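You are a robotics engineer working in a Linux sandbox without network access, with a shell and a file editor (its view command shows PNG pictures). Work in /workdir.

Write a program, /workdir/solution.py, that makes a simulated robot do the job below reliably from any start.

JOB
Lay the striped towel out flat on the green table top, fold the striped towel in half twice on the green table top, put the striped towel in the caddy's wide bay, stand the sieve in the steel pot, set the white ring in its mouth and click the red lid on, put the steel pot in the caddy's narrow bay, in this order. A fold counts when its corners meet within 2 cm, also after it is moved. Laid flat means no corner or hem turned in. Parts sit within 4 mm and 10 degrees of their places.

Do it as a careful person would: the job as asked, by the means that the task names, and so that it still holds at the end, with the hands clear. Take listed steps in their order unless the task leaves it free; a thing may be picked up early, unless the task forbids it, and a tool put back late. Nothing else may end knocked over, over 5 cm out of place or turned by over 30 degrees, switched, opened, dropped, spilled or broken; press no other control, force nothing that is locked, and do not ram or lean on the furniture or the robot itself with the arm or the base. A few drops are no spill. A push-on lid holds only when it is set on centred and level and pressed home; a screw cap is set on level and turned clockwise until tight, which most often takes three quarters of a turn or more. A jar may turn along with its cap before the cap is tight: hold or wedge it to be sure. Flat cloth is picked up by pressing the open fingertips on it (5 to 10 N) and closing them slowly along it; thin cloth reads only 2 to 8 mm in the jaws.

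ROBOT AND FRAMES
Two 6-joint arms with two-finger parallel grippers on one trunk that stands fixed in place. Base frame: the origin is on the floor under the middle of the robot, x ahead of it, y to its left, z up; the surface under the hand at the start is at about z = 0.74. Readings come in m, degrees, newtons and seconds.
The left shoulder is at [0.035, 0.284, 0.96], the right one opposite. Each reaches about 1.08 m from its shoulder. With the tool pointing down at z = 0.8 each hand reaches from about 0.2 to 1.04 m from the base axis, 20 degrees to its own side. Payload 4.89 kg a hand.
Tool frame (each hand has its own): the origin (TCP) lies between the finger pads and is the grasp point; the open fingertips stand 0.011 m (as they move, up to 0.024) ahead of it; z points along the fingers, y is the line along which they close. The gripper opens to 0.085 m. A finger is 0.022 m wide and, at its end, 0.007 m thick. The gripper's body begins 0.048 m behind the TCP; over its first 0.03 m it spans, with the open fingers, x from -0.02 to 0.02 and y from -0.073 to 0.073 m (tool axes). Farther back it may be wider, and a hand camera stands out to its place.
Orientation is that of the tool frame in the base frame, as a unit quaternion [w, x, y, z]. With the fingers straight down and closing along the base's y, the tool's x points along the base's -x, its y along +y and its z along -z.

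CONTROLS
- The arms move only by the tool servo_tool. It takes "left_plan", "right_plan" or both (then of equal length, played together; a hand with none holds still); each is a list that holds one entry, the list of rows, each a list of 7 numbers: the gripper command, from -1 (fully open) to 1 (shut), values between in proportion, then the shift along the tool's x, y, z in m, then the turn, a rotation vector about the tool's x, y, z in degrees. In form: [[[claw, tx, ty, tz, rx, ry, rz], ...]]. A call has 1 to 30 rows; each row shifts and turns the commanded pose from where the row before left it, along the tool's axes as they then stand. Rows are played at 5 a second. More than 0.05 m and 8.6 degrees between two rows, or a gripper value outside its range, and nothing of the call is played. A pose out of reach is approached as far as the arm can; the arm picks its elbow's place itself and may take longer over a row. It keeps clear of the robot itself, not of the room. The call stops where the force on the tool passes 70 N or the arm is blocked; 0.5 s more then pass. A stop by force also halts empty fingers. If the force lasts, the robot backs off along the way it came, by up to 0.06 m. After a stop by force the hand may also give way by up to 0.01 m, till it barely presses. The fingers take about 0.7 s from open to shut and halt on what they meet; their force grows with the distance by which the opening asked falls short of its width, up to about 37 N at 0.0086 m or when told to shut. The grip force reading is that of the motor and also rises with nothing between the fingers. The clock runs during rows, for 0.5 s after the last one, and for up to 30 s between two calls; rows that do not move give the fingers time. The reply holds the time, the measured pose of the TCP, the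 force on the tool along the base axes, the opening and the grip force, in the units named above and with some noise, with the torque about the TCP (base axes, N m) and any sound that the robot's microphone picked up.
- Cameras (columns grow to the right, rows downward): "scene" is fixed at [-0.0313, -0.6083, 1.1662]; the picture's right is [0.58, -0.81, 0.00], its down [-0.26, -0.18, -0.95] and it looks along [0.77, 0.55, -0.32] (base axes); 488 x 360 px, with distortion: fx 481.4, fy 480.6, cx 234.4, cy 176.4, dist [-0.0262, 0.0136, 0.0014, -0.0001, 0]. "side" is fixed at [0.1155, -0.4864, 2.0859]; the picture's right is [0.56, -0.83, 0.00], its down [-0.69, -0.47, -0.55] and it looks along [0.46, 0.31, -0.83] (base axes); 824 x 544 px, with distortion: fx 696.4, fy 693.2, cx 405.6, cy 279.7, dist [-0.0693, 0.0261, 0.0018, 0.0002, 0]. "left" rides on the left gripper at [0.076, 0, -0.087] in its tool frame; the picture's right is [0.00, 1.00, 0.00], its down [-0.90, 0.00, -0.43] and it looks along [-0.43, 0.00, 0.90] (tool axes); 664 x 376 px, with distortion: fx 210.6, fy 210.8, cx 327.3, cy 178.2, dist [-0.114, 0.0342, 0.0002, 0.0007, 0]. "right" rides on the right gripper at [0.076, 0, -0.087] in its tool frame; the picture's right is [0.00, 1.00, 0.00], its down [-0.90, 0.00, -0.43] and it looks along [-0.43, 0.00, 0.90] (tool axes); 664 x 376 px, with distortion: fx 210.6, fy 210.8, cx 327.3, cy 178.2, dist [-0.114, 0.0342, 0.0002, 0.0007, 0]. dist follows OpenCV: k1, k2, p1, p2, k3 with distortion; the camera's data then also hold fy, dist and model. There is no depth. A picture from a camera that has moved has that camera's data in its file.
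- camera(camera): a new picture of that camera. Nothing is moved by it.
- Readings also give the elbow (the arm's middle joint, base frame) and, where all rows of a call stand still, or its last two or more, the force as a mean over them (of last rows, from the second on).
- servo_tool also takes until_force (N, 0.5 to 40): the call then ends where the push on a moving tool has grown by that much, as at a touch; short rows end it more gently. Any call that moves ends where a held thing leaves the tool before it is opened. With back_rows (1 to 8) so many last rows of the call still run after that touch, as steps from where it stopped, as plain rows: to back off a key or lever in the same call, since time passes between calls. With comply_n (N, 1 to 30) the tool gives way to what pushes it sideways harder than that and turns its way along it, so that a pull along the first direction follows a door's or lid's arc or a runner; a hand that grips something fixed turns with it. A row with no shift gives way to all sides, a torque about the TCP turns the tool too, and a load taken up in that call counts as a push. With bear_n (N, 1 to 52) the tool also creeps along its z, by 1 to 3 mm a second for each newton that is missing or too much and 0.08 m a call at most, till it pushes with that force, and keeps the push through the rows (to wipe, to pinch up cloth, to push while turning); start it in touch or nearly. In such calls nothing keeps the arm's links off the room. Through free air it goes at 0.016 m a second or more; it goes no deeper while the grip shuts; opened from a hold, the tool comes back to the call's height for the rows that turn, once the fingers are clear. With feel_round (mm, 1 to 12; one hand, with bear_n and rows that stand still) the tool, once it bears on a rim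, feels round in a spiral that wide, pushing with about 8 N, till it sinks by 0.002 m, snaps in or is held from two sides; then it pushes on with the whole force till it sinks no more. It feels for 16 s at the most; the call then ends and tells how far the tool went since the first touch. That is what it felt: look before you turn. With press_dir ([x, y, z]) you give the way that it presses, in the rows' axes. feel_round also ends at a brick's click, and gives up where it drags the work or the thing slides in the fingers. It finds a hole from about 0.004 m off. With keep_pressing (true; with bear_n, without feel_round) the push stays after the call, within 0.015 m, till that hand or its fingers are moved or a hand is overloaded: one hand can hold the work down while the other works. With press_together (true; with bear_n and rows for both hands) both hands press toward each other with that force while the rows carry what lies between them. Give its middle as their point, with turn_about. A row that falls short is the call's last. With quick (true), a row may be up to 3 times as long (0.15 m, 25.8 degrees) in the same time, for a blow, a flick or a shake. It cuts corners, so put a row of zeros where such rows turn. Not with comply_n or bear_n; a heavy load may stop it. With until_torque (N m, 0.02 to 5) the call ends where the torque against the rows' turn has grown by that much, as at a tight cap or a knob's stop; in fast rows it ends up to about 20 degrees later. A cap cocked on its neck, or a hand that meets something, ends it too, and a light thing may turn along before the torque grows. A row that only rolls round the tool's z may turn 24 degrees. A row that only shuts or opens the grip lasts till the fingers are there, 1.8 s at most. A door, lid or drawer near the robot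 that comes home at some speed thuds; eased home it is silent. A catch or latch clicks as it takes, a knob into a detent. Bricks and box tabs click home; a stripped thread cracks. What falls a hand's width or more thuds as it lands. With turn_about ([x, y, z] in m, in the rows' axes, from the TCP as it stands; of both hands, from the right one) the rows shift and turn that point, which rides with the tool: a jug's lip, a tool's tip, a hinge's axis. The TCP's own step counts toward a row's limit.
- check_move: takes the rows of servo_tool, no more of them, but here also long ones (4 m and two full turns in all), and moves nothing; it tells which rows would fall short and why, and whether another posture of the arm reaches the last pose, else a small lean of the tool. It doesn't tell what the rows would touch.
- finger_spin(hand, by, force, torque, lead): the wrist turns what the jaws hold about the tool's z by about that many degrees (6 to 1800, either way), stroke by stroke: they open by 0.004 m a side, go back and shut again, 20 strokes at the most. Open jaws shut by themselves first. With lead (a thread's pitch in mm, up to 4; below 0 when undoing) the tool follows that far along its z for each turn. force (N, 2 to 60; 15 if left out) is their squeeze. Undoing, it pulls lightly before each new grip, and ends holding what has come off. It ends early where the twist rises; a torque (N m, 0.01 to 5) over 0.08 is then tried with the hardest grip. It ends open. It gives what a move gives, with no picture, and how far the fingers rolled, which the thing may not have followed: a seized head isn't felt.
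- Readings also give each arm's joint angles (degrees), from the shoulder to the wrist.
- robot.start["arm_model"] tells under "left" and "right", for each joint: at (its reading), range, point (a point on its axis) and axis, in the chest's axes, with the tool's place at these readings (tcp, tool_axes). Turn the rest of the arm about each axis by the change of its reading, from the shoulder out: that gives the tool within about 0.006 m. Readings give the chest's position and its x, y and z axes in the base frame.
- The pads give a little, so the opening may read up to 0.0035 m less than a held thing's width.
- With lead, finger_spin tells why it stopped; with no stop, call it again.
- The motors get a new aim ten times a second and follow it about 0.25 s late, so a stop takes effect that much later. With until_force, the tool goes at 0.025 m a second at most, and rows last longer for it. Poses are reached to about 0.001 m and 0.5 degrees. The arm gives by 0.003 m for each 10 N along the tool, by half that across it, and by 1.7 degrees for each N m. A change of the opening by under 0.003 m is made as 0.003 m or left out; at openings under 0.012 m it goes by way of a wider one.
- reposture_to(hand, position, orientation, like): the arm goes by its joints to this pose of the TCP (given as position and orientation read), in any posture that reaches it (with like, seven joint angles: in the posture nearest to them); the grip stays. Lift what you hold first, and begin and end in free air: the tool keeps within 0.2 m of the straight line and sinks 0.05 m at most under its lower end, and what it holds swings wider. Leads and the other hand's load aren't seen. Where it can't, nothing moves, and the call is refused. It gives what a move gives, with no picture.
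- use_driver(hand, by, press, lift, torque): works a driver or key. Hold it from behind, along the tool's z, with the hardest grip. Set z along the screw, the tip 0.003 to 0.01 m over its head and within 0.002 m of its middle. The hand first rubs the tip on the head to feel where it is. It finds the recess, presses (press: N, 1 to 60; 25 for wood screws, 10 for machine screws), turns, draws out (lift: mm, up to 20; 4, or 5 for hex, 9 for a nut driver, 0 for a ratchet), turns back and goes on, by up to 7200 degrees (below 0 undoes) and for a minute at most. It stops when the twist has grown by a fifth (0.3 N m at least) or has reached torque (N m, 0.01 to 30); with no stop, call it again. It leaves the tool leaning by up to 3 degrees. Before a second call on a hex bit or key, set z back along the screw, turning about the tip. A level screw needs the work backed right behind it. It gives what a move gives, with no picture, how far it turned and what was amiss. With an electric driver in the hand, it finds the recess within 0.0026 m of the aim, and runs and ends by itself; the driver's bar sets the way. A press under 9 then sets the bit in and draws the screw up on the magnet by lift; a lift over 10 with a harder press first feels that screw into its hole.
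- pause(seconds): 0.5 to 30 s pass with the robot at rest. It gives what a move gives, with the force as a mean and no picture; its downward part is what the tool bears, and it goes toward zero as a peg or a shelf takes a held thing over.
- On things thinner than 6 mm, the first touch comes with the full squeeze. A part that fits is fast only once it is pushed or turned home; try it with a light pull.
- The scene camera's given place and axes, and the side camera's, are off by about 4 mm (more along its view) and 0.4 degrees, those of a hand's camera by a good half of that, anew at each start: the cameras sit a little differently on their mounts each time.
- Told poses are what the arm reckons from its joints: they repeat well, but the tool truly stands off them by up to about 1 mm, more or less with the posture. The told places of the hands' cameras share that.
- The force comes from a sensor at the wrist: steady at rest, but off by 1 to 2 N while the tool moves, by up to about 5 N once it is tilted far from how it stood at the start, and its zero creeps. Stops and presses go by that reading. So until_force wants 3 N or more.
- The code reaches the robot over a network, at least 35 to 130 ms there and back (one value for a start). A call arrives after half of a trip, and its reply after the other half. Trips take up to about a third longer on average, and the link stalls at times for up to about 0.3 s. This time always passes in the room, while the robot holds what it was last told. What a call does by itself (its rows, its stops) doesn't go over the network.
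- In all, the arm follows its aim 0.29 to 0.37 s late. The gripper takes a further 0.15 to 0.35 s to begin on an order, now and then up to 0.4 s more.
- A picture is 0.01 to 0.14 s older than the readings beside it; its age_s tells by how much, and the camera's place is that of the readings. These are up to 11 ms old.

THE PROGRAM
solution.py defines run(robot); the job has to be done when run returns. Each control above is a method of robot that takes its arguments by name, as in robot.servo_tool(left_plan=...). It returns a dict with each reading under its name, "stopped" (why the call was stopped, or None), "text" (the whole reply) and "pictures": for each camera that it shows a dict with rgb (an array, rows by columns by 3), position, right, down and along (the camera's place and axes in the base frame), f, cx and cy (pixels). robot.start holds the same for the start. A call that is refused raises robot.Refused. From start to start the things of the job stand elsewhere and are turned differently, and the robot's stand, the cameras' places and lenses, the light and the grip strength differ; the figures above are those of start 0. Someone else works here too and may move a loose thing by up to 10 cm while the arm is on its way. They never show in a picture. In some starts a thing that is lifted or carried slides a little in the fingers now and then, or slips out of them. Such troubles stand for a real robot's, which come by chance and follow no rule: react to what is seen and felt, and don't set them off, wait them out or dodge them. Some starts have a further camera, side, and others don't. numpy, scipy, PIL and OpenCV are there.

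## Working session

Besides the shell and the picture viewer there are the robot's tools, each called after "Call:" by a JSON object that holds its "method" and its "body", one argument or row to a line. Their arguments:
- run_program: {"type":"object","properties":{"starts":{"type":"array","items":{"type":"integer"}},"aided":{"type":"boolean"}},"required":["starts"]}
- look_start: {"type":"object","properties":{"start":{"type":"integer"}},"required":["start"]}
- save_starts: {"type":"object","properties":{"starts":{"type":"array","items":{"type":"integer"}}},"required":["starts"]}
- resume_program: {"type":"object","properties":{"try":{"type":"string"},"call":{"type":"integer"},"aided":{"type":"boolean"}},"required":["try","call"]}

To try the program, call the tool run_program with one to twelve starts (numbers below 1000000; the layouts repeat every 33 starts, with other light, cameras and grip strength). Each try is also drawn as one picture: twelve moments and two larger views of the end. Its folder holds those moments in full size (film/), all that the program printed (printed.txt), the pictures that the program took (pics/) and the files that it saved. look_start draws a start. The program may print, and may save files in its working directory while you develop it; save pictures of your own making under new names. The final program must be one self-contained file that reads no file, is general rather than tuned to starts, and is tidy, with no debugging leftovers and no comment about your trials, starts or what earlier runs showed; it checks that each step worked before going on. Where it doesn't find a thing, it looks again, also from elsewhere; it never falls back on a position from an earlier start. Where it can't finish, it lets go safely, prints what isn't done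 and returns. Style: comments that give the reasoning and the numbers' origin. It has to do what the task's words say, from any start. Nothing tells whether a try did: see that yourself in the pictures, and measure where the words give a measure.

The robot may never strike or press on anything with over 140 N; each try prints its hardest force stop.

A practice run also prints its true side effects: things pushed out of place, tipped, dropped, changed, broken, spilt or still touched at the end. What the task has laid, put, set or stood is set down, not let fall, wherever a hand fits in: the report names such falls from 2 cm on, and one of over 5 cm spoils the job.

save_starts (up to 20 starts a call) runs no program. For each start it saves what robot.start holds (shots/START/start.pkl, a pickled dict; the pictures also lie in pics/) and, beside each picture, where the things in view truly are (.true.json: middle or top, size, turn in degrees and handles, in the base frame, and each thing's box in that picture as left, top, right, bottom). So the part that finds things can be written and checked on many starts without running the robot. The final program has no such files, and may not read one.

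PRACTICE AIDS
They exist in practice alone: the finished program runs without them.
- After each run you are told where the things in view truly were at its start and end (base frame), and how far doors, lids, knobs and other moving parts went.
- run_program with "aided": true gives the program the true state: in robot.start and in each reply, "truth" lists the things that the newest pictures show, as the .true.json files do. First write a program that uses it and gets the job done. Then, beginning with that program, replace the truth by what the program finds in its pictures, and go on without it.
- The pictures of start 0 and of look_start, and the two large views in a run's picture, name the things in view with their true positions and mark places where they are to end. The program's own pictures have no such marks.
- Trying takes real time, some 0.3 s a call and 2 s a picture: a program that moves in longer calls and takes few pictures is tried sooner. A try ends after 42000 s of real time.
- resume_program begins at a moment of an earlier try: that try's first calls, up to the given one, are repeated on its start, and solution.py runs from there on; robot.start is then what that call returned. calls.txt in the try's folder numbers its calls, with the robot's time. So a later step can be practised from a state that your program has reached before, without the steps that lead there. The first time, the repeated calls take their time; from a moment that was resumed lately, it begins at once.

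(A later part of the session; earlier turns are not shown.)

```bash
cd /workdir; cat src/d_towel.py
```

```text
# ----------------------------------------------------------------------------------------------
# Handling the towel
# ----------------------------------------------------------------------------------------------

INSET = 0.018       # from the corner along the hem, so that the 22 mm finger is wholly on the cloth
LAYER = 0.002       # the towel's thickness
OVERHANG = 0.04     # of the folded towel over the table's edge, for a finger to get under it
AHEAD = np.array([1.0, 0.0])
PARKED = {"left": To((0.6, 0.42, 1.02), DOWN, OPEN), "right": To((0.62, -0.25, 1.02), DOWN, OPEN)}


def tip_pose(xy, height, axes, opening=0.0):
    """The pose at which the fingertips' middle is over xy, and their lowest edge `height` over the table."""
    below = 0.011 * abs(axes[2, 0]) + (opening / 2 + 0.007) * abs(axes[2, 1])
    return at(xy, TABLE_Z + height + below) - tip_length(opening) * axes[:, 2], axes


def table_lean(hand, places, yaw):
    """The least lean about the closing line that brings the fingertips to the places, or None. A lean
    that lowers the hand's camera is kept to 34 degrees, which leaves it 5 cm over the table."""
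    for lean in sorted(range(-44, 35, 2), key=abs):
        if all(reaches(hand, *tip_pose(xy, 0.01, hand_axes(yaw, lean))) for xy in places):
            return lean
    return None


def low_pose(hand, xy, height, yaw):
    """Fingertips level, `height` over xy, and as upright as the reach allows."""
    p, axes = tip_pose(xy, height, hand_axes(yaw, table_lean(hand, [xy], yaw) or 0))
    return tip_pose(xy, height, within_reach(hand, p, axes))


class Pinch:
    """A place to pinch cloth. The inner finger comes down at `anchor` and stays there, so that the
    rest of the towel isn't pulled; the other comes down further along `outward` and sweeps in."""

    def __init__(self, hand, anchor, outward, opening, slack=45):
        self.hand, self.anchor, self.opening = hand, np.asarray(anchor, float), opening
        # Of the two yaws that close along `outward`, the one with the camera away from the other hand.
        ahead = radial(hand, anchor) + (20 if hand == "right" else -20)
        self.square = ahead + wrap(bearing(outward) - 90 - ahead, 180)
        away = self.square + wrap(radial(hand, anchor) - self.square, 180)
        # Where reach is short, the closing line is turned so that the lean is away from the shoulder.
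        for given in range(0, slack + 1, 5):
            self.yaw = self.square + np.sign(away - self.square) * min(given, abs(away - self.square))
            side = heading(self.yaw + 90)
            self.outward = side if side @ outward > 0 else -side
            self.lean = table_lean(hand, [self.anchor, self.anchor + self.outward * opening / 2], self.yaw)
            if self.lean is not None:
                break

    def possible(self):
        return self.lean is not None

    def ready(self, dip=0):
        """The pose with the open fingertips just over the cloth; `dip` lowers the outer one."""
        axes = turn(at(across(self.outward), 0), dip) @ hand_axes(self.yaw, self.lean)
        return tip_pose(self.anchor + self.outward * self.opening / 2, 0.005, axes, self.opening)


def hem_pinch(hand, place, outward, bite):
    """A pinch that takes `bite` of the hem at `place`; the outer finger starts just off the cloth."""
    return Pinch(hand, place - bite * outward, outward, bite + 0.006)


def hem_pinches(ends, bite=0.034):
    """Pinches for both hands at the left and the right end of a long hem."""
    left, right = ends
    along = unit(left.xy - right.xy)
    outward = -across(along) * np.sign(across(along) @ (left.short + right.short))
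    return [hem_pinch(h, c.xy - s * along * (INSET if c.score else INSET + 0.005), outward, bite)
            for h, c, s in zip(HANDS, ends, (1, -1))]


def corner_pinch(hand, corner):
    """A pinch that straddles a corner 2.2 cm in from its tip, where it is as wide as the jaws."""
    centre, side = corner.xy + 0.022 * corner.inward, across(corner.inward)
    side = side * np.sign(side @ heading(radial(hand, centre)))
    pinch = Pinch(hand, centre, side, 0.044, slack=90)
    pinch.anchor = centre - pinch.outward * pinch.opening / 2
    return pinch


def facing(hand, yaw, direction, wanted):
    """The yaw that turns a direction in the held cloth as wanted, as far as the wrist comfortably goes."""
    ahead = 20 if hand == "right" else -10
    return ahead + np.clip(wrap(yaw + bearing(wanted) - bearing(direction) - ahead), -125, 125)


class TowelJob:
    def __init__(self, arms):
        self.arms = arms
        self.front = self.right = self.left = None      # the free part of the table
        self.middle = None                              # where the towel is laid out

    def travel(self, ways):
        """Moves empty hands; those that are low first rise over the tallest thing on the table."""
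        clear = TABLE_Z + 0.13
        now = {h: self.arms.aim[h][0] for h in ways}
        if any(p[2] < clear - 0.01 for p in now.values()):
            ways = {h: [To(at(now[h], max(now[h][2], clear)))] + way for h, way in ways.items()}
        return self.arms.move(ways, quick=True)

    # ---- looking

    def view(self, near, hand="left", height=1.05, park=True, layers=1):
        """A map from above. It is clear of the fingers from 0.19 behind `near` to 0.18 ahead of it."""
        ways = {h: [PARKED[h]] for h in HANDS if h != hand and park}
        self.travel({hand: [To(*carry_pose(hand, at(near, height)), OPEN), To()], **ways})
        return Map(self.arms.picture(hand), TABLE_Z + layers * LAYER)

    def look(self, near, height=1.05, layers=1):
        """The towel as seen from above, from higher up or elsewhere if it isn't wholly in view."""
        lookouts = [(0.8, 0.25), (0.9, 0.1), (0.78, -0.05)]
        for attempt in range(5):
            towel = Towel(self.view(near, height=height + 0.03 * attempt, layers=layers))
            dbg_towel(towel)  #DBG
            if towel.found and (towel.whole or attempt >= 3):
                return towel
            if towel.found:
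                near = (towel.rim.min(0) + towel.rim.max(0)) / 2
                near[0] = min(near[0] - 0.02 * attempt, 0.92)
            elif lookouts:
                near = lookouts.pop(0)
        raise Trouble("the towel wasn't found on the table")

    def survey(self):
        """Finds the towel, the table's front edge and the free stretch between the other things."""
        seen = [Towel(Map(self.arms.robot.start["pictures"][h])) for h in HANDS]
        near = max((t for t in seen if t.found), key=lambda t: t.area, default=None)
        near = np.array([0.85, 0.2]) if near is None else near.centre
        towel = self.look(np.array([min(near[0] - 0.06, 0.86), near[1]]))
        things = towel.view.xy[np.any(blobs(towel.obstacles, 0.0004 / towel.view.cell ** 2), 0)]
        self.front = self.view((0.78, towel.centre[1]), height=1.0, layers=0).front_edge(towel.centre[1])
        ys = things[(things[:, 0] > self.front + 0.02) & (things[:, 0] < self.front + 0.4), 1]
        self.right = max(ys[ys < towel.centre[1]], default=towel.centre[1] - 0.3)
        self.left = min(ys[ys > towel.centre[1]], default=towel.centre[1] + 0.3)
        self.middle = np.array([self.front + 0.03 + TOWEL_SHORT / 2, (self.left + self.right) / 2 + 0.01])
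        log('survey', self.front, self.right, self.left, self.middle)  #DBG
        return towel

    # ---- taking hold and letting go

    def hover(self, *pinches):
        ways = {}
        for pinch in pinches:
            p, axes = pinch.ready()
            ways[pinch.hand] = [To(p - 0.05 * axes[:, 2] + 0.015 * UP, axes, pinch.opening), To()]
        return self.travel(ways)

    def pinch(self, *pinches, dip=0):
        """From hovering, presses the open fingertips on the cloth and closes them along it. True if
        every hand then holds cloth; if not, all have let go."""
        arms, down, shut = self.arms, {}, {}
        for pinch in pinches:
            p, axes = pinch.ready(dip)
            down[pinch.hand] = [To(p + 0.012 * UP, axes, rows=2), To(p)]
            p = p - 0.004 * UP
            sweep = pinch.opening / 2 * at(pinch.outward, np.sin(np.radians(dip)))
            # The gripper follows about a row later than the arm, so it is sent off a row earlier.
            shut[pinch.hand] = [To(p), To(), To(opening=0.8 * pinch.opening), To(p - 0.8 * sweep, opening=0, rows=4),
                                To(p - sweep), To(rows=2)]
        hands = list(down)
        if arms.move(down):
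            arms.move(shut, bear_n=7)
            if any(arms.width(h) > 0.012 for h in hands):
                arms.pause()
            if self.holding(*hands):
                return True
        arms.move({h: [To(arms.aim[h][0] + 0.012 * UP), To(opening=0.04, rows=3), To(rows=2),
                       To(arms.aim[h][0] + 0.06 * UP, rows=2)] for h in hands})
        return False

    def holding(self, *hands):
        """Cloth reads 2 to 8 mm in the jaws (a small loop less), empty jaws 0."""
        return all(0.0008 < self.arms.width(h) < 0.02 and self.arms.opening[h] == 0 for h in hands)

    def let_go(self, outward, length):
        """Opens a little and draws the jaws outward, so that the inner finger lays the held end over."""
        ways = {}
        for hand, direction in outward.items():
            p = self.arms.aim[hand][0] + length * at(direction, 0)
            ways[hand] = [To(opening=0.022, rows=3), To(rows=2), To(p, rows=4), To(p + 0.05 * UP, rows=2)]
        self.arms.move(ways)

    # ---- spreading

    def yaw(self, hand):
        return tilt_and_yaw(hand, *self.arms.aim[hand])[1]

    def trail(self, hand, yaw):
        """Lifts the towel till it hangs free from one hand, then lowers it toward that hand's side, so
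        that its lowest corners trail behind. True if the hand still holds it."""
        arms, side = self.arms, 1 if hand == "left" else -1
        x, y = self.front + 0.14, self.right + 0.11 if hand == "left" else self.left - 0.16
        top = np.hypot(TOWEL_LONG, TOWEL_SHORT) + 0.04
        now = arms.aim[hand][0]
        way = [To(at(now, max(now[2], TABLE_Z + 0.2)))]
        for shift, height in ((0, top), (0.1, top - 0.08), (0.24, top - 0.2), (0.42, top - 0.36)):
            way.append(To(*carry_pose(hand, (x, y + side * shift, TABLE_Z + height), yaw), rows=4))
        arms.move({hand: way})
        return self.holding(hand)

    def put_down(self, trailing=False):
        """With one hand or none left on the towel, it is laid along the table and let go."""
        arms = self.arms
        held = [h for h in HANDS if self.holding(h)]
        held = held[:1]
        self.travel({h: [To(opening=0.04), PARKED[h]] for h in HANDS if h not in held})
        for hand in held:
            if trailing or self.trail(hand, np.clip(self.yaw(hand), -90, 90)):
                xy = np.array([self.front + 0.14, np.clip(arms.aim[hand][0][1], self.right + 0.1, self.left - 0.1)])
                arms.move({hand: [To(*low_pose(hand, xy, 0.04, self.yaw(hand)), rows=4)]})
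                self.let_go({hand: AHEAD}, 0.0)

    def hang_and_trail(self, corner):
        """Lifts the towel by one corner and trails it. The right hand takes a corner of the trailing
        end, the one on the same long hem if it shows, and both lay the towel out."""
        arms = self.arms
        first = corner_pinch("left", corner)
        if not (self.hover(first) and self.pinch(first)):
            return
        yaw = facing("left", first.yaw, corner.inward, (0, -1))
        if not self.trail("left", yaw):
            return self.put_down()
        end = Towel(self.view((self.front + 0.17, self.right + 0.19), "right", 1.0, park=False))
        dbg_towel(end)  #DBG
        if not end.found:
            return self.put_down(trailing=True)
        held = arms.aim["left"][0][:2]
        tip = end.tip(end.rim[end.rim[:, 1].argmin()])
        corners = [c for c in end.corners() if c.score > 0.4 and c.xy[1] < tip.xy[1] + 0.14]
        on_hem = [c for c in corners if c.xy[1] > tip.xy[1] + 0.035 and unit(held - c.xy) @ c.long > 0.8]
        choice = on_hem + [c for c in corners if c.xy[1] < tip.xy[1] + 0.035] + [tip]
        # The hands keep 22 cm apart, and both fingers have to come down on the table.
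        pinches = [corner_pinch("right", c) for c in choice if c.xy[1] < held[1] - 0.22 and c.xy[0] > self.front + 0.01]
        second = next((p for p in pinches if p.possible()), None)
        log('trail', [(c.xy.round(3).tolist(), round(float(c.score), 2)) for c in choice], 'on_hem', len(on_hem), second and (second.yaw, second.lean))  #DBG
        if not (second and self.hover(second) and self.pinch(second) and self.holding("left")):
            return self.put_down(trailing=True)
        self.lay({"left": yaw, "right": second.yaw}, min(dist(arms.aim["left"][0], arms.aim["right"][0]) - 0.03, 0.42))

    def lay(self, yaws, span, bite=0.034, stretch=True):
        """Lifts the towel clear with both hands, pulls it taut between them, lets it hang in front of
        the table and draws it back on over the edge, which combs out what has curled in."""
        arms, end = self.arms, self.middle[0] + TOWEL_SHORT / 2 - bite - 0.45 * VAR['above']

        def both(x, height, rows=1):
            places = {h: np.array([x, self.middle[1] + s * span / 2]) for h, s in zip(HANDS, (1, -1))}
            return {h: To(*low_pose(h, places[h], height, yaws[h]), rows=rows) for h in HANDS}

        def play(*stations, **options):
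            return arms.move({h: [s[h] for s in stations] for h in HANDS}, **options)

        rise = {h: To(arms.aim[h][0] + max(0, TABLE_Z + 0.12 - arms.aim[h][0][2]) * UP) for h in HANDS}
        if not (play(rise, both(self.front + 0.1, 0.3, 5)) and self.holding(*HANDS)):
            return self.put_down()
        if stretch:
            span = 0.45
            play(both(self.front + 0.1, 0.3), until_force=3)
            # A hem gives about 4 mm for each newton; all but a little of that is handed back.
            pull = (arms.force("right")[1] - arms.force("left")[1]) / 2
            tips = [arms.aim[h][0] + tip_length(0) * arms.aim[h][1][:, 2] for h in HANDS]
            span = tips[0][1] - tips[1][1] - 0.004 * max(0, pull - 0.7)
            log('span', span, pull)  #DBG
        if not self.holding(*HANDS):
            return self.put_down()
        # Held closer together than a long hem's ends, it would hang too deep to come back on in full.
        out = [both(self.front - 0.07, 0.26), both(self.front - 0.06, 0.1, 4)] if span > 0.32 else [both(self.front + 0.05, 0.42)]
        back = [both(end - 0.11, 0.09, 7), both(end - 0.04, 0.04, 3), both(end, VAR['above'], 3)]
        if not (play(*out, *back) and self.holding(*HANDS)):
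            return self.put_down()
        self.let_go({h: AHEAD for h in HANDS}, bite)

    def lay_by_hem(self, ends):
        """Takes the two ends of a long hem and lays the towel out from it."""
        # Two clean corners a full hem apart need no stretching, and a smaller bite creases them less.
        clean = min(c.score for c in ends) > 0.45 and dist(ends[0].xy, ends[1].xy) > TOWEL_LONG - 0.005
        bite = VAR['bite'] if clean else 0.034
        pinches = hem_pinches(ends, bite)
        log('hem', clean, [(c.xy.round(3).tolist(), round(float(c.score), 2)) for c in ends], [(round(p.yaw), p.lean) for p in pinches])  #DBG
        if all(p.possible() for p in pinches) and self.hover(*pinches) and self.pinch(*pinches):
            swing = 90 - bearing(ends[0].xy - ends[1].xy)
            self.lay({p.hand: p.yaw + swing for p in pinches}, dist(pinches[0].anchor, pinches[1].anchor), bite, not clean)

    def spread(self, towel):
        """Lays the towel out from a long hem until it is flat. Where none shows, or where that has
        stopped helping, it is hung by a corner and laid out afresh."""
        patience = 3
        for _ in range(VAR['rounds']):
            if towel.flat():
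                return towel
            corners, before = towel.corners(), towel.area
            hems = [e for e in towel.long_hems(corners) if all(p.possible() for p in hem_pinches(e))]
            if hems and patience > 0:
                self.lay_by_hem(hems[0])
                towel = self.look(self.middle)
                patience -= 1 if towel.area > min(before + 0.01, 0.9 * TOWEL_LONG * TOWEL_SHORT) else 2
            else:
                corners = [c for c in corners + towel.tips() if corner_pinch("left", c).possible()]
                if not corners:
                    raise Trouble("the towel lies out of reach")
                log('hang', corners[0].xy, corners[0].score)  #DBG
                self.hang_and_trail(corners[0])
                towel, patience = self.look(self.middle), 3
        if not towel.flat():
            raise Trouble("the towel doesn't lie flat")
        return towel

    # ---- folding

    def fold(self, grips, outward, layers, bite, inset, above):
        """Brings corners onto their partners. `grips` gives for each hand the corner to take, the one
        to put it on, and the direction in which both stand out sideways; `outward` points to the hem
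        that is taken. Each corner is measured again from close by, just before it is needed."""
        arms, level = self.arms, TABLE_Z + layers * LAYER

        def pinch_at(hand, corner):
            return hem_pinch(hand, corner - inset * grips[hand][2], outward, bite)

        pinches = [pinch_at(h, g[0]) for h, g in grips.items()]
        if not (all(p.possible() for p in pinches) and self.hover(*pinches)):
            return False
        corners = {h: corner_near(arms.picture(h), g[0], outward + g[2], level, self.front) for h, g in grips.items()}
        if any(c is None or dist(c, grips[h][0]) > 0.02 for h, c in corners.items()):
            return False
        pinches = [pinch_at(h, c) for h, c in corners.items()]
        log('fold', layers, [(round(p.yaw), p.lean) for p in pinches])  #DBG
        if not (all(p.possible() for p in pinches) and self.pinch(*pinches, dip=2 * (layers - 1))):
            return False

        def finish(pinch, corner):
            # Let go from `above`, the hanging curve flattens out and puts the end 0.45 of that further.
            return corner - inset * grips[pinch.hand][2] + (bite + 0.45 * above) * outward

        def station(pinch, xy, height, part=1.0, rows=2):
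            # A closing line that was turned for reach has to end up mirrored, like the cloth.
            yaw = pinch.yaw + 2 * part * (pinch.square - pinch.yaw)
            return To(*low_pose(pinch.hand, xy, 2 * layers * LAYER + height, yaw), rows=rows)

        # The arc is as high as the cloth allows: a wide bend rolls over without dragging the lower half.
        ways, ends = {}, {p.hand: finish(p, grips[p.hand][1]) for p in pinches}
        for p in pinches:
            way = ends[p.hand] - p.anchor
            ways[p.hand] = [station(p, p.anchor + part * way, max(height * dist(way, 0), above * 2 * part), part)
                            for part, height in ((0.1, 0.12), (0.3, 0.34), (0.5, 0.46), (0.7, 0.4))]
            ways[p.hand].append(station(p, ends[p.hand] + 0.03 * outward, above + 0.022, rows=3))
        arms.move(ways)
        for attempt in range(3):
            moved = 0.0
            for p in pinches:
                guess = ends[p.hand] - finish(p, np.zeros(2))
                corner = corner_near(arms.picture(p.hand), guess, grips[p.hand][2] - outward, level, self.front)
                if corner is not None:
                    moved, ends[p.hand] = max(moved, dist(corner, guess)), finish(p, corner)
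            if attempt and moved < 0.004:
                break
            arms.move({p.hand: [station(p, ends[p.hand], above, rows=4)] for p in pinches})
        log('release', [(h, e.round(4).tolist()) for h, e in ends.items()])  #DBG
        self.let_go({h: -outward for h in grips}, bite + 0.45 * above)
        dbg_pics(arms, list(grips))  #DBG
        return True

    def fold_lengthwise(self, towel):
        near_right, near_left, far_left, far_right = towel.frame()
        along = unit(near_left + far_left - near_right - far_right)
        grips = {"left": (far_left, near_left, along), "right": (far_right, near_right, -along)}
        return self.fold(grips, -across(along), 1, VAR['bite'], INSET, VAR['above'])

    def fold_across(self, towel):
        near_right, near_left, far_left, far_right = towel.frame()
        along = unit(near_left - near_right)
        return self.fold({"left": (near_left, near_right, across(along))}, along, 2, 0.036, VAR['inset2'], 0.02)

    # ---- putting away

    def slide_to_edge(self, towel):
        """Turns and slides the folded towel under two fingertips till its open end overhangs the edge."""
        arms = self.arms
        near_right, near_left, far_left, far_right = towel.frame()
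        centre = (near_right + near_left + far_left + far_right) / 4
        along = (near_left + far_left - near_right - far_right) / 2
        length = dist(along, 0)
        goal = np.array([self.front - OVERHANG + length / 2, self.right + 0.17])
        p, axes = tip_pose(centre, 0.011, hand_axes(bearing(along) - 90), 0.07)
        self.travel({"left": [To(p + 0.06 * UP, axes, 0.07)]})
        arms.move({"left": [To(p + 0.012 * UP, rows=2), To(p)]})
        low = p[2] - 0.005
        arms.move({"left": [To(at(p, low)), To(rows=2), To(at(goal, low), hand_axes(-90), rows=14), To()]}, bear_n=5)
        arms.move({"left": [To(at(goal, low + 0.02), rows=2), To(at(goal, low + 0.06))]})
        return goal, length

    def stow(self, towel, caddy):
        arms = self.arms
        goal, length = self.slide_to_edge(towel)
        towel = self.look(goal + [0.03, 0], height=0.98, layers=4)
        self.front = towel.view.front_edge(goal[1])
        _, _, far_left, far_right = frame = towel.frame()
        along = unit(far_left + far_right - frame[0] - frame[1])
        on_table = ((far_left + far_right)[0] / 2 - self.front) / along[0]
        gap = 0.008
        grip = (far_left + far_right) / 2 - (on_table + gap) * along
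        bite = length - on_table - gap
        log('stow', frame, self.front, bite, bearing(along))  #DBG

        def station(xy, height, heading, lean, rows):
            axes = hand_axes(bearing(heading) + 90, lean, bearing(heading))
            p = at(xy, TABLE_Z + height) - tip_length(0) * axes[:, 2]
            return To(p, within_reach("right", p, axes), rows=rows)

        middle = 3 * LAYER
        self.travel({"left": [PARKED["left"]], "right": [station(grip - 0.09 * along, 0.2, along, 85, 1), To(opening=0.07)]})
        arms.move({"right": [station(grip - 0.06 * along, middle, along, 85, 5), station(grip, middle, along, 85, 4)]})
        dbg_pics(arms, ["right"])  #DBG
        arms.move({"right": [To(opening=0, rows=5), To(rows=2)]})
        dbg_pics(arms, ["right"])  #DBG
        inward = across(caddy.narrow_side)
        inward = inward * np.sign(inward[0])
        hang, above = length - bite, VAR['above3']
        end = caddy.wide_bay - (length / 2 - bite - 0.45 * above) * inward
        top = hang + 0.09
        arms.move({"right": [station(grip + 0.01 * along, 0.05, along, 70, 3), station(grip + 0.07 * along, 0.13, along, 45, 4),
                             station(grip + 0.8 * hang * along, hang + 0.01, along, 15, 4),
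                             station(grip + 0.8 * hang * along, top, along, 10, 2),
                             station(end + (hang + 0.005) * inward, top, inward, 10, 12), To(rows=3)]})
        dbg_pics(arms, ["scene", "right"])  #DBG
        floor = CADDY_FLOOR + 2 * LAYER
        arms.move({"right": [station(end + (hang + 0.005) * inward, hang + 0.03, inward, 10, 3),
                             station(end + (hang - 0.04) * inward, hang - 0.025, inward, 20, 3),
                             station(end + 0.03 * inward, floor + 0.035 + above, inward, 25, 6),
                             station(end, floor + above, inward, 25, 3)]})
        dbg_pics(arms, ["right"])  #DBG
        self.let_go({"right": -inward}, min(bite - 0.005, 0.028))
        dbg_pics(arms, ["right"])  #DBG
```

```bash
cd /workdir; cat src/c_see.py; cat dev/e5.py; cat dev/l.sh
```

```text
# ----------------------------------------------------------------------------------------------
# Seeing the table: a hand camera's picture is redrawn as a map of a level plane.
# ----------------------------------------------------------------------------------------------

# Where the open gripper stands in its own camera's picture (left half; the right is its mirror).
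OWN_FINGER = np.array([(0, 376), (0, 362), (122, 262), (172, 246), (226, 198), (263, 198),
                       (263, 252), (246, 292), (262, 303), (332, 303), (332, 376)])


def disc(radius_px):
    size = 2 * int(round(radius_px)) + 1
    return cv2.getStructuringElement(cv2.MORPH_ELLIPSE, (size, size))


def grow(mask, radius_px):
    return cv2.dilate(mask.astype(np.uint8), disc(radius_px)) > 0


def shrink(mask, radius_px):
    return cv2.erode(mask.astype(np.uint8), disc(radius_px)) > 0


def blobs(mask, least_px):
    count, labels, stats, _ = cv2.connectedComponentsWithStats(mask.astype(np.uint8))
    return [labels == i for i in range(1, count) if stats[i, cv2.CC_STAT_AREA] >= least_px]


def outline(mask):
    """The (row, column) pixels round the mask's largest blob."""
    contours, _ = cv2.findContours(mask.astype(np.uint8), cv2.RETR_EXTERNAL, cv2.CHAIN_APPROX_NONE)
    return max(contours, key=cv2.contourArea)[:, 0, ::-1]


def filled(mask):
    out = np.zeros(mask.shape, np.uint8)
    contours, _ = cv2.findContours(mask.astype(np.uint8), cv2.RETR_EXTERNAL, cv2.CHAIN_APPROX_NONE)
    cv2.drawContours(out, contours, -1, 1, -1)
    return out > 0


class Map:
    """A picture redrawn on the plane at height z; rows run along x, columns along y.

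    Colours are judged by logarithms of channel ratios, taken relative to the table's own colour,
    which drops out brightness, shadows and the camera's colour cast.
    """

    def __init__(self, picture, z=TABLE_Z + 0.002, box=(0.5, 1.26, -0.56, 0.86), cell=0.002, jaws_open=True):
        self.origin, self.cell = np.array([box[0], box[2]]), cell
        self.eye = np.asarray(picture["position"], float)
        xs, ys = np.arange(box[0], box[1], cell), np.arange(box[2], box[3], cell)
        self.xy = np.stack(np.meshgrid(xs, ys, indexing="ij"), -1)
        points = np.dstack([self.xy, np.full(self.xy.shape[:2], z)])
        uv = np.nan_to_num(project(picture, points), nan=-9).astype(np.float32)
        rgb = picture["rgb"]
        free = np.ones(rgb.shape[:2], np.uint8)
        mirror = np.array([rgb.shape[1] - 9, 0]) + OWN_FINGER * [-1, 1]
        for side in (OWN_FINGER, mirror) if jaws_open else ():
            cv2.fillPoly(free, [side.astype(np.int32)], 0)
        self.seen = shrink(cv2.remap(free, uv, None, cv2.INTER_NEAREST), 1)
        self.rgb = cv2.remap(rgb, uv, None, cv2.INTER_LINEAR)
        green, warm, light = self.tones(self.rgb)
        g, w, li = self.tones(rgb)
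        top = (g > 0.1) & (w < 0.25) & (li > np.log(50)) & (free > 0)
        if top.sum() < 500:
            top = free > 0
        self.green = green / max(np.median(g[top]), 0.1)    # 1 on the table, 0 on grey and blue
        self.warm = warm - np.median(w[top])                # red over blue
        self.light = light - np.median(li[top])
        self.table = self.seen & (self.green > 0.5) & (np.abs(self.warm) < 0.27)
        self.brass = (self.green > 0.55) & (self.warm > 0.27)
        self.red = (self.green < -1.2) & (self.warm > 0.7)

    @staticmethod
    def tones(rgb):
        r, g, b = np.moveaxis(np.log(cv2.GaussianBlur(rgb.astype(np.float32), (0, 0), 0.6) + 4), -1, 0)
        return g - (r + b) / 2, r - b, (r + g + b) / 3

    def px(self, metres):
        return metres / self.cell

    def place(self, pixels):
        return self.origin + np.asarray(pixels) * self.cell

    def sample(self, layer, xy):
        """The layer's values at places (any shape, last axis x and y)."""
        i = np.rint((np.asarray(xy) - self.origin) / self.cell).astype(int)
        return layer[np.clip(i[..., 0], 0, layer.shape[0] - 1), np.clip(i[..., 1], 0, layer.shape[1] - 1)]

    def cloth(self):
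        """What is white or blue, or a stain on white; specks and lines under 4 mm are left out."""
        # Stains are as warm as wood or yellow cloth, but under 4 cm across.
        others = blobs(self.seen & (self.warm > 0.36), 0.0015 / self.cell ** 2)
        cloth = ((self.green < 0.5) | (self.light > 0.4) | (self.warm < -0.33)) & self.seen & (self.light > -0.75)
        if others:
            cloth &= ~grow(np.any(others, 0), self.px(0.002))
        return grow(shrink(cloth, self.px(0.002)), self.px(0.002)) & cloth

    def front_edge(self, y):
        """The x of the table's front edge near y. The camera has to be over the table: from in front,
        the edge's face and the shelf below it would be taken for the top."""
        top = self.top() & self.table & (np.abs(self.xy[..., 1] - y) < 0.2)
        return float(np.percentile(self.xy[top.argmax(0), 0, 0][top.any(0)], 30)) - self.cell / 2

    def top(self):
        """The table top with all that stands on it: the hull of the large green patches."""
        patches = blobs(shrink(self.table, self.px(0.006)), 0.01 / self.cell ** 2)
        out = np.zeros(self.table.shape, np.uint8)
        if patches:
            points = np.argwhere(grow(np.any(patches, 0), self.px(0.006)))[:, ::-1]
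            cv2.fillConvexPoly(out, cv2.convexHull(points.astype(np.int32)), 1)
        return out > 0


# ----------------------------------------------------------------------------------------------
# Seeing the towel
# ----------------------------------------------------------------------------------------------

# Measured on the flat towel: its size, and the band that holds the two blue stripes, as distances
# from a short hem.
TOWEL_LONG, TOWEL_SHORT = 0.40, 0.27
STRIPES = (0.025, 0.053)


def patch(us, vs):
    return np.array([(u, v) for u in us for v in vs]) / 1000


class Corner:
    """A corner of the towel, with the directions in which its short and its long hem leave it."""

    def __init__(self, xy, short, long, score):
        self.xy, self.short, self.long, self.score = xy, short, long, score
        self.inward = unit(short + long)


class Towel:
    """The towel's silhouette in a map: the blob of cloth that has most blue."""

    def __init__(self, view):
        self.view = view
        top = view.top()
        cloth = view.cloth() & top
        self.blue = cloth & (view.warm < -0.25) & (view.green < 0.6)
        # In a heap the stripes may all be hidden; then the largest bright blob is taken.
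        bright = cloth & (view.light > 0.25)
        worth = [((b & self.blue).sum() + 0.02 * (b & bright).sum(), b) for b in blobs(cloth, 0.004 / view.cell ** 2)]
        merit, best = max(worth, key=lambda w: w[0], default=(0, None))
        self.found = merit * view.cell ** 2 > 1e-4
        if not self.found:
            return
        self.mask = filled(best)
        self.blue &= self.mask
        self.white = self.mask & ~self.blue
        self.bare = view.seen & ~self.mask
        self.rim = view.place(outline(self.mask))
        self.area = self.mask.sum() * view.cell ** 2
        self.centre = view.xy[self.mask].mean(0)
        self.whole = not (grow(self.mask, 2) & ~view.seen).any()
        self.obstacles = shrink(top & view.seen & ~view.table & ~grow(self.mask, view.px(0.008)), 1)

    def share(self, layer, origin, u, v, points):
        """The share of a patch (in the axes u and v from origin) that lies on the layer."""
        return float(self.view.sample(layer, origin + points[:, :1] * u + points[:, 1:] * v).mean())

    def corners(self):
        """Corners on the silhouette, best first.

        A corner shows a white hem, then the stripes running out at the long hem, and table along
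        both hems. That pattern is tried at every convex place of the rim, in every direction and
        mirrored; the product of the parts' shares is the score.
        """
        inner = np.arange(5, 30, 6)
        parts = [(self.white, patch(inner, (5, 10, 15, 20)), 1.0),
                 (self.blue, patch(inner, (28, 31, 46, 49)), 0.85),
                 (self.white, patch(inner, (59, 65)), 1.0),
                 (self.bare, patch(np.arange(-2, 32, 6), (-5, -10)), 1.0),
                 (self.bare, patch((-5, -10), np.arange(0, 54, 7)), 1.0)]
        ring = np.array([heading(a) for a in range(0, 360, 20)]) * 0.012
        convex = self.view.sample(self.mask, self.rim[:, None] + ring).mean(1) < 0.42
        spots = self.rim[convex]
        angles = np.arange(0, 360, 6)
        u = np.array([heading(a) for a in angles] * 2)
        v = np.array([heading(a + side) for side in (90, -90) for a in angles])
        score = np.ones((len(spots), len(u)))
        for layer, points, full in parts:
            offsets = points[None, :, :1] * u[:, None] + points[None, :, 1:] * v[:, None]
            score *= np.minimum(1, self.view.sample(layer, spots[:, None, None] + offsets).mean(-1) / full)
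        out = []
        while score.size and score.max() > 0.3:
            i = score.max(1).argmax()
            near = np.linalg.norm(spots - spots[i], axis=1) < 0.03
            best = score[i].max()
            # Neighbouring places and directions that fit about as well are averaged.
            same = (u @ u[score[i].argmax()] > 0.9) & (v @ v[score[i].argmax()] > 0.9)
            weight = np.maximum(score - 0.85 * best, 0) * near[:, None] * same
            short = unit(weight.sum(0) @ u)
            out.append(Corner(weight.sum(1) @ spots / weight.sum(), short, unit(weight.sum(0) @ v), best))
            score[near] = 0
        return out

    def tip(self, xy):
        """A place on the rim as a makeshift corner that points away from the cloth round it."""
        near = self.view.xy[self.mask & (np.linalg.norm(self.view.xy - xy, axis=-1) < 0.04)]
        inward = bearing(near.mean(0) - xy)
        return Corner(np.asarray(xy, float), heading(inward - 45), heading(inward + 45), 0.0)

    def tips(self):
        """The silhouette's outermost places, farthest from its middle first."""
        places = [self.rim[(self.rim @ heading(a)).argmax()] for a in range(0, 360, 45)]
        return [self.tip(p) for p in sorted(places, key=lambda p: -dist(p, self.centre))]

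    def long_hems(self, corners):
        """Pairs (left, right) of corners with a straight long hem between them, best first.

        The far end need not look like a corner: it is enough that the silhouette comes to a point
        there. Of two flaps, the one whose stripes are whole lies on top and lifts off freely.
        """
        out = []
        for c in corners:
            if c.score < 0.45:
                continue
            reach = (self.rim - c.xy) @ c.long
            reach[np.abs((self.rim - c.xy) @ c.short) > 0.045] = 0
            ends = [e for e in corners if abs(dist(e.xy, c.xy) - TOWEL_LONG) < 0.025
                    and unit(e.xy - c.xy) @ c.long > 0.98 and e.long @ c.long < -0.9]
            end = ends[0] if ends else self.tip(self.rim[reach.argmax()])
            along = unit(end.xy - c.xy)
            inward = across(along) * np.sign(across(along) @ c.short)
            covered = self.share(self.mask, c.xy, along, inward, patch(np.arange(30, 370, 10), (15,)))
            striped = self.share(self.blue, end.xy, -along, inward, patch(np.arange(15, 70, 3), (6, 12, 18)))
            if not -0.06 < dist(end.xy, c.xy) - TOWEL_LONG < 0.025 or covered < 0.95 or striped < 0.1:
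                continue
            end = Corner(end.xy, inward, -along, end.score)
            stripes = np.array([self.share(self.blue, c.xy, c.short, c.long, patch((u,), np.arange(0, 90, 2)))
                                for u in np.arange(10, 225, 5)])
            merit = 0.3 * c.score + end.score + 3 * (stripes > 0.8 * np.median(stripes)).mean() * (np.median(stripes) > 0.15)
            # The hem that trailed behind in the last lay is the near one, and the likelier to be clean.
            merit += 0.4 * (inward[0] > 0.9) - 30 * max(0, TOWEL_LONG + 0.005 - dist(end.xy, c.xy)) * (end.score > 0)
            if abs(along[1]) > 0.3:
                out.append((merit, sorted((c, end), key=lambda k: -k.xy[1])))
        return [pair for _, pair in sorted(out, key=lambda o: -o[0])]

    def frame(self):
        """The corners of the four-sided figure fitted to the rim: near right, near left, far left,
        far right. Lines are fitted to the middle of each side, as the corners are blurred."""
        box = cv2.boxPoints(cv2.minAreaRect((self.rim * 1000).astype(np.float32))).astype(float) / 1000
        box = box[np.argsort([bearing(p - box.mean(0)) % 360 for p in box])][[2, 1, 0, 3]]
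        lines = []
        for a, b in zip(box, np.roll(box, -1, 0)):
            u = unit(b - a)
            along, off = (self.rim - a) @ u / dist(a, b), np.abs((self.rim - a) @ across(u))
            side = self.rim[(along > 0.05) & (along < 0.95) & (off < 0.025)]
            if len(side) < 5:
                return box
            ux, uy, x, y = cv2.fitLine((side * 1000).astype(np.float32), cv2.DIST_L1, 0, 0.01, 0.01).ravel()
            lines.append((across([ux, uy]), across([ux, uy]) @ [x, y] / 1000))
        return np.array([np.linalg.solve([m[0], n[0]], [m[1], n[1]]) for m, n in zip(lines[-1:] + lines, lines)], float)

    def misfit(self):
        """How far the rim falls short of the fitted figure: at its corners, and anywhere along it."""
        frame = self.frame()
        sides = np.concatenate([np.linspace(a, b, 30) for a, b in zip(frame, np.roll(frame, -1, 0))])
        gaps = np.linalg.norm(sides[:, None] - self.rim, axis=-1).min(1)
        return gaps[::30], gaps.max()

    def flat(self):
        frame = self.frame()
        sides = np.sort(np.linalg.norm(frame - np.roll(frame, -1, 0), axis=1))
        wanted = np.array([TOWEL_SHORT, TOWEL_SHORT, TOWEL_LONG, TOWEL_LONG]) * 1.03
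        log('flat?', sides.astype(float), *self.misfit(), np.array([c.score for c in self.corners()]), dist(frame[0], frame[2]) - dist(frame[1], frame[3]))  #DBG
        return np.abs(sides - wanted).max() < 0.012 and self.misfit()[1] < 0.011


def corner_near(picture, guess, pointing, z, front):
    """From a close picture: the corner of the cloth near `guess` that points along `pointing`, or None."""
    box = (guess[0] - 0.08, guess[0] + 0.08, guess[1] - 0.08, guess[1] + 0.08)
    view = Map(picture, z, box, cell=0.001, jaws_open=False)
    patches = blobs(view.cloth() & (view.xy[..., 0] > front), 0.001 / view.cell ** 2)
    if not patches:
        return None
    cloth = np.any(patches, 0)
    points = view.xy[cloth]
    reach = points @ unit(pointing)
    corner = points[reach > reach.max() - 0.0015].mean(0)
    # Round a true corner about a quarter is cloth, and most of the rest is bare table.
    ring = corner + 0.012 * np.array([heading(a) for a in range(0, 360, 10)])
    bare = view.sample(view.table, ring) | (ring[:, 0] < front + 0.002)
    dbg_corner(view, cloth, guess, corner, bare.mean())  #DBG
    return corner if bare.mean() > 0.4 and dist(corner, guess) < 0.06 else None
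def counter():
    import fcntl
    with open('/tmp/ctr','r+') as f:
        fcntl.flock(f,fcntl.LOCK_EX); v=int(f.read()); f.seek(0); f.write(str(v+1)); return v
def sides(t):
    f=t.frame(); return np.linalg.norm(f-np.roll(f,-1,0),axis=1), t.misfit()[1]
def run(robot):
    v=counter()
    VAR.update(rounds=7,bite=[0.02,0.026,0.032][v%3],above=[0.012,0.02][v//3%2],inset2=[0.045,0.066][v//6%2],above3=[0.018,0.026][v%2])
    log(VAR)
    arms=Arms(robot); job=TowelJob(arms); pot=PotJob(arms)
    try:
        t=job.survey()
        for _ in range(2):
            t=job.spread(t); log('FLAT')
            ok=job.fold_lengthwise(t); t=job.look(job.middle-[0.04,0],height=1.02,layers=2); log('FOLD1',ok,*sides(t))
            if ok: break
        else: return
        for _ in range(2):
            ok=job.fold_across(t); t=job.look(job.middle-[0.04,0.08],height=0.98,layers=4); log('FOLD2',ok,*sides(t))
            if ok: break
        else: return
        job.travel({"left":[PARKED["left"]]})
        caddy=CADDY(pot); job.travel({"right":[PARKED["right"]]})
        job.stow(t,caddy)
        job.view(caddy.wide_bay-[0.02,0],'right',0.98); log('STOWED')
    except Trouble as e: log('TROUBLE',e)
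def CADDY(pot):
    if _os.getcwd()!='/tmp/fake': return pot.find_caddy()
    class C: narrow_side=np.array([0,-1.]); wide_bay=np.array([0.905,-0.213])
    return C
#!/bin/bash
grep -v "\] cam " runs/$1/log.txt | sed 's/ e=\[[^]]*\]//g; s/; the commanded.*//; s/ stops so far.*//; s/the force on the tool changed by as much as was asked/FORCE/; s/{.quick.: [A-Za-z]*}//' | cut -c1-${2:-200}
```

```bash
cd /workdir; cat src/a_geom.py src/b_move.py src/z_debug.py
```

```text
import cv2
import numpy as np
from scipy.spatial.transform import Rotation

# ----------------------------------------------------------------------------------------------
# Geometry. Lengths are in m, angles in degrees, all in the base frame.
# ----------------------------------------------------------------------------------------------

HANDS = ("left", "right")
TABLE_Z = 0.74                     # given with the task; every contact with the top is made by force
UP = np.array([0.0, 0.0, 1.0])
DOWN = np.diag([-1.0, 1.0, -1.0])  # fingers down, closing along y, camera on the robot's side
OPEN = 0.085

# From the arm model: where each arm's first axis meets shoulder height, the sideways offset of the
# wrist, the two wrist links (the second with the hand) and the upper arm plus forearm (0.817).
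ARM_BASE = {"left": np.array([0.06, 0.42, 0.96]), "right": np.array([0.06, -0.42, 0.96])}
WRIST_OFFSET, WRIST_LINK, HAND_LENGTH = 0.127, 0.1, 0.242
ARM_SPAN = 0.805                   # keeps the elbow some 20 degrees short of straight


class Trouble(Exception):
    """A step can't be finished; the text says what is amiss."""


def unit(v):
    v = np.asarray(v, float)
    return v / max(np.linalg.norm(v), 1e-9)


def dist(a, b):
    return float(np.linalg.norm(np.asarray(a, float) - np.asarray(b, float)))


def heading(deg):
    return np.array([np.cos(np.radians(deg)), np.sin(np.radians(deg))])


def bearing(v):
    return float(np.degrees(np.arctan2(v[1], v[0])))


def across(v):
    """v turned a quarter turn anticlockwise."""
    return np.array([-v[1], v[0]])


def wrap(deg, period=360.0):
    return (deg + period / 2) % period - period / 2


def at(xy, z):
    return np.array([xy[0], xy[1], z], float)


def turn(axis, deg):
    return Rotation.from_rotvec(unit(axis) * np.radians(deg)).as_matrix()


def hand_axes(yaw=0.0, lean=0.0, toward=None):
    """Fingers down, turned by yaw, then leant so that they point to the bearing `toward`.

    Without `toward` the lean is about the closing line, which keeps both fingertips level.
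    """
    h = heading(yaw if toward is None else toward)
    return turn([h[1], -h[0], 0], lean) @ turn(UP, yaw) @ DOWN


def tip_length(opening):
    """How far the fingertips stand ahead of the TCP: a 57 mm link, fitted to 0.011 and 0.024."""
    s = opening / 2 / 0.057 - 0.11
    return 0.024 - 0.057 * (1 - np.sqrt(1 - s * s))


def radial(hand, p):
    return bearing(np.asarray(p)[:2] - ARM_BASE[hand][:2])


def arm_heading(hand, p):
    """The bearing of upper arm and forearm; the wrist stands off their plane, toward the other arm."""
    swing = np.degrees(np.arcsin(min(1.0, WRIST_OFFSET / dist(p[:2], ARM_BASE[hand][:2]))))
    return radial(hand, p) + (swing if hand == "left" else -swing)


def reaches(hand, p, axes, spare=0.0):
    """Whether upper arm and forearm span the way to the wrist for this pose of the TCP."""
    wrist = np.asarray(p) - HAND_LENGTH * axes[:, 2]
    along = heading(arm_heading(hand, wrist))
    w = wrist - ARM_BASE[hand] - WRIST_LINK * unit(np.cross(axes[:, 2], at(across(along), 0)))
    return np.hypot(w[:2] @ along, w[2]) < ARM_SPAN + spare


def within_reach(hand, p, axes, spare=0.0):
    """The axes, leant away from the shoulder by as little as it takes to get to p."""
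    pivot = at(-across(heading(radial(hand, p))), 0)
    for lean in range(90):
        if reaches(hand, p, turn(pivot, lean) @ axes, spare):
            return turn(pivot, lean) @ axes
    return axes


def carry_pose(hand, p, yaw=0.0):
    """The most upright pose at p."""
    return np.array(p, float), within_reach(hand, p, hand_axes(yaw))


def tilt_and_yaw(hand, p, axes):
    """An orientation as its tilt from straight down (a rotation vector) and its yaw. The last joint
    turns 175 degrees to each side of the arm's own heading, so the yaw is counted from there."""
    tilt = unit(np.cross(-UP, axes[:, 2])) * np.arccos(np.clip(-axes[2, 2], -1, 1))
    upright = Rotation.from_rotvec(-tilt).as_matrix() @ axes
    ahead = arm_heading(hand, p)
    return tilt, ahead + wrap(bearing(upright[:, 1]) - 90 - ahead)


def project(picture, points):
    """Pixels of points in a picture; NaN behind the camera or far outside its field."""
    d = np.asarray(points, float) - picture["position"]
    depth = d @ picture["along"]
    depth = np.where(depth > 1e-3, depth, np.nan)
    x, y = d @ picture["right"] / depth, d @ picture["down"] / depth
    k1, k2, p1, p2, k3 = picture["dist"]
    r2 = x * x + y * y
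    k = np.where(r2 < 4.5, 1 + r2 * (k1 + r2 * (k2 + r2 * k3)), np.nan)
    u = x * k + 2 * p1 * x * y + p2 * (r2 + 2 * x * x)
    v = y * k + p1 * (r2 + 2 * y * y) + 2 * p2 * x * y
    return np.stack([picture["cx"] + picture["f"] * u, picture["cy"] + picture["fy"] * v], -1)


# ----------------------------------------------------------------------------------------------
# Moving
# ----------------------------------------------------------------------------------------------

class To:
    """A waypoint. What is left out stays as it is; `rows` is the least time, in fifths of a second."""

    def __init__(self, p=None, axes=None, opening=None, rows=1):
        self.p, self.axes, self.opening, self.rows = p, axes, opening, rows


class Arms:
    """Turns waypoints in the base frame into servo_tool's rows and keeps the latest readings."""

    def __init__(self, robot):
        self.robot, self.reply = robot, robot.start
        self.aim = {h: self.pose(h) for h in HANDS}
        self.opening = {h: min(OPEN, self.width(h)) for h in HANDS}
        self.opening = {h: 0.0 if self.reply[h + '_gripper_force'] > 20 else self.opening[h] for h in HANDS}  #DBG

    def pose(self, hand):
        w, x, y, z = self.reply[hand + "_orientation"]
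        return np.array(self.reply[hand + "_position"]), Rotation.from_quat([x, y, z, w]).as_matrix()

    def width(self, hand):
        return self.reply[hand + "_gripper_width"]

    def force(self, hand):
        return np.array(self.reply.get(hand + "_mean force", self.reply[hand + "_ft_force"]))

    def heard(self):
        return " ".join(line for line in self.reply["text"].splitlines() if line.startswith("heard"))

    def picture(self, camera):
        reply = self.robot.camera(camera=camera)
        dbg_picture(camera, reply)  #DBG
        return reply["pictures"][camera]

    def pause(self, seconds=0.5):
        self.reply = self.robot.pause(seconds=seconds)
        dbg_call(self, 'pause', HANDS)  #DBG

    def rows(self, ways, quick):
        """The rows for {hand: [To, ...]}, with the hands' legs in step; the aims go along with them.

        Tilt and yaw are blended apart, which keeps the wrist off its stop, and wherever a pose on the
        way would be out of reach the hand leans until it isn't.
        """
        # A little under servo_tool's limits of 0.05 m and 8.6 degrees a row; quick rows may be longer.
        step, swing = (0.09, 20.0) if quick else (0.045, 8.3)
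        rows = {h: [] for h in ways}

        def play(goals):
            spins = {h: Rotation.from_matrix(self.aim[h][1].T @ g[1]).as_rotvec(degrees=True) for h, g in goals.items()}
            count = max(1, int(np.ceil(max(dist(s, 0) for s in spins.values()) / swing)))
            for hand, (p, axes, opening) in goals.items():
                shift, now = (p - self.aim[hand][0]) / count, self.aim[hand][1]
                for width in np.linspace(self.opening[hand], opening, count + 1)[1:]:
                    claw = np.clip(1 - 2 * width / OPEN, -1, 1)
                    rows[hand].append([float(v) for v in (claw, *(now.T @ shift), *(spins[hand] / count))])
                    now = now @ Rotation.from_rotvec(spins[hand] / count, degrees=True).as_matrix()
                self.aim[hand], self.opening[hand] = (p, axes), opening

        for i in range(max(map(len, ways.values()))):
            legs, count = {}, 1
            for hand, way in ways.items():
                to = way[i] if i < len(way) else To()
                start = (*self.aim[hand], self.opening[hand])
                end = [old if new is None else np.asarray(new, float) for old, new in zip(start, (to.p, to.axes, to.opening))]
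                legs[hand] = [np.hstack([p, *tilt_and_yaw(hand, p, axes), width]) for p, axes, width in (start, end)]
                change = legs[hand][1] - legs[hand][0]
                twist = np.hypot(np.degrees(dist(change[3:6], 0)), change[6])
                count = max(count, to.rows, int(np.ceil(max(dist(change[:3], 0) / step, 1.1 * twist / swing))))
            for part in np.linspace(0, 1, count + 1)[1:]:
                goals = {}
                for hand, (start, end) in legs.items():
                    x = start + part * (end - start)
                    axes = Rotation.from_rotvec(x[3:6]).as_matrix() @ hand_axes(x[6])
                    goals[hand] = x[:3], within_reach(hand, x[:3], axes, spare=0.006), x[7]
                play(goals)
        return rows

    def move(self, ways, **options):
        """Plays {hand: [To, ...]}. True if nothing cut the move short."""
        rows = self.rows(ways, options.get("quick"))
        whole = True
        for first in range(0, len(next(iter(rows.values()))), 30):
            plans = {h + "_plan": [r[first:first + 30]] for h, r in rows.items()}
            self.reply = self.robot.servo_tool(**plans, **options)
            dbg_call(self, f'{len(next(iter(plans.values()))[0])} rows {options or ""}', ways)  #DBG
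            if self.reply["stopped"] or "out of reach" in self.reply["text"]:
                whole = False
                break
        for hand in ways:
            # Rows go on from the robot's last aim, not from the reading, so the aim is only taken
            # from the reading where the two have parted by more than the arm's lag.
            p, axes = self.pose(hand)
            off = dist(p, self.aim[hand][0])
            twist = np.degrees(Rotation.from_matrix(axes.T @ self.aim[hand][1]).magnitude())
            if "bear_n" in options:
                self.aim[hand] = p + 0.0003 * options["bear_n"] * axes[:, 2], self.aim[hand][1]
            elif not whole or off > 0.008 or twist > 3:
                self.aim[hand] = p, axes
                whole = False
        return whole


def draw_towel(t, corners=(), label='', marks=(), box=(0.58,1.14,-0.14,0.58), k=1.0):
    v=t.view; im=v.rgb[:,:,::-1].copy(); im[~v.seen]//=3
    im=cv2.resize(im,None,fx=k,fy=k,interpolation=cv2.INTER_CUBIC)
    P=lambda xy:(int(round(((xy[1]-v.origin[1])/v.cell+.5)*k-.5)),int(round(((xy[0]-v.origin[0])/v.cell+.5)*k-.5)))
    if t.found:
        cv2.polylines(im,[np.array([P(p) for p in t.rim])],True,(255,0,255),1)
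        for c in corners:
            cv2.line(im,P(c.xy),P(c.xy+0.03*c.short),(0,0,255),1); cv2.line(im,P(c.xy),P(c.xy+0.05*c.long),(0,255,255),1)
            cv2.putText(im,f'{c.score:.2f}',P(c.xy-0.02*c.inward-[0,0.02]),0,0.35,(0,0,0),1)
    for m in marks: cv2.circle(im,P(m),3,(0,0,255),1)
    a=P((box[0],box[2])); b=P((box[1],box[3])); im=im[max(a[1],0):b[1],max(a[0],0):b[0]].copy()
    cv2.putText(im,label,(3,12),0,0.4,(0,0,0),3); cv2.putText(im,label,(3,12),0,0.4,(0,255,255),1)
    return im


import time as _time, os as _os, json as _json
np.set_printoptions(precision=4, suppress=True, linewidth=200)
_DBG = {'n': 0, 't': 0.0, 'k': 0, 'quiet': False}
RESUME = False
VAR = {}
def log(*a):
    if _DBG['quiet']: return
    with open('log.txt', 'a') as f:
        print(*[np.round(x, 4).tolist() if isinstance(x, (np.ndarray, np.floating, float)) else x for x in a], file=f)
def dbg_call(arms, what, hands):
    r = arms.reply; _DBG['n'] += 1
    extra = [l for l in r['text'].split('\n') if not l.startswith(('left_', 'right_', 'chest', 'time_s')) and 'joints allow' not in l]
    log(f"[{_DBG['n']}] t={r['time_s']} +{r['time_s']-_DBG['t']:.1f} {what}", *[f"| {h[0]} {r[h+'_position']} e={np.round(1000*(arms.pose(h)[0]-arms.aim[h][0]),1).tolist()} F={np.round(arms.force(h),1).tolist()} w={r[h+'_gripper_width']}" for h in hands], *(['!!', r['stopped']] if r['stopped'] else []), *extra)
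    _DBG['t'] = r['time_s']
def dbg_picture(camera, r):
    _DBG['n'] += 1; log(f"[{_DBG['n']}] cam {camera}")
    _DBG['truth'] = {x['name']: x for x in r.get('truth', [])}
    for x in r.get('truth', []):
        if 'towel' in x['name'] and not _DBG.get('notowel'):
            c = np.array(x['own_corners']); d = lambda i, j: round(1000*dist(c[i], c[j]))
            log('   TRUE', c, 'open', x['lies_open'], 'top', x['top_z'], 'd01,23,03,12,02,13', [d(0,1), d(2,3), d(0,3), d(1,2), d(0,2), d(1,3)])
def dbg_truth(arms):
    if 'truth' in arms.robot.start: arms.picture('scene')
def dbg_towel(t, name=''):
    _DBG['k'] += 1
    tr = _DBG.get('truth', {}).get('striped towel')
    cv2.imwrite(f"v{_DBG['n']:03d}.png", draw_towel(t, t.corners() if t.found else (), f"{_DBG['n']} {t.area/0.108:.2f}" if t.found else '', marks=tr['own_corners'] if tr else (), k=1.5))
_PN = {'sieve': 'brass sieve', 'ring': 'splash ring', 'lid': 'washer lid', 'pot': 'steel pot'}
def dbg_part(part, xy):
    t = _DBG.get('truth', {}).get(_PN[part.name])
    if t: log('   PART', part.name, 'err mm', np.round(1000*(xy - t['centre'][:2]), 1))
def dbg_parts(arms):
    if 'truth' not in arms.robot.start: return
    arms.picture('right')
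    for k, n in _PN.items():
        t = _DBG['truth'].get(n)
        if t: log('   TRUE', k, t['centre'], t['tilt'], t['foot_top_z'])
def dbg_pics(arms, cams):
    for c in cams:
        try: arms.picture(c)
        except Exception as e: log('nocam', c)
def dbg_corner(view, cloth, guess, corner, bare):
    tr = _DBG.get('truth', {}).get('striped towel')
    im = view.rgb[:, :, ::-1].copy(); k = 2
    im = cv2.resize(im, None, fx=k, fy=k, interpolation=cv2.INTER_CUBIC)
    P = lambda xy: (int(round(((xy[1]-view.origin[1])/view.cell+.5)*k-.5)), int(round(((xy[0]-view.origin[0])/view.cell+.5)*k-.5)))
    cv2.polylines(im, [np.array([P(p) for p in view.place(outline(cloth))])], True, (255, 0, 255), 1)
    cv2.circle(im, P(corner), 5, (0, 255, 255), 1)
    err = ''
    if tr:
        for c in tr['own_corners']: cv2.circle(im, P(c), 3, (0, 0, 255), 1)
        err = np.round(1000*min((corner - c[:2] for c in tr['own_corners']), key=np.linalg.norm))
    log('   corner', corner, 'vs guess', np.round(1000*(corner-guess)), 'vs true', err, 'bare', bare)
    cv2.imwrite(f"c{_DBG['n']:03d}.png", im)
```

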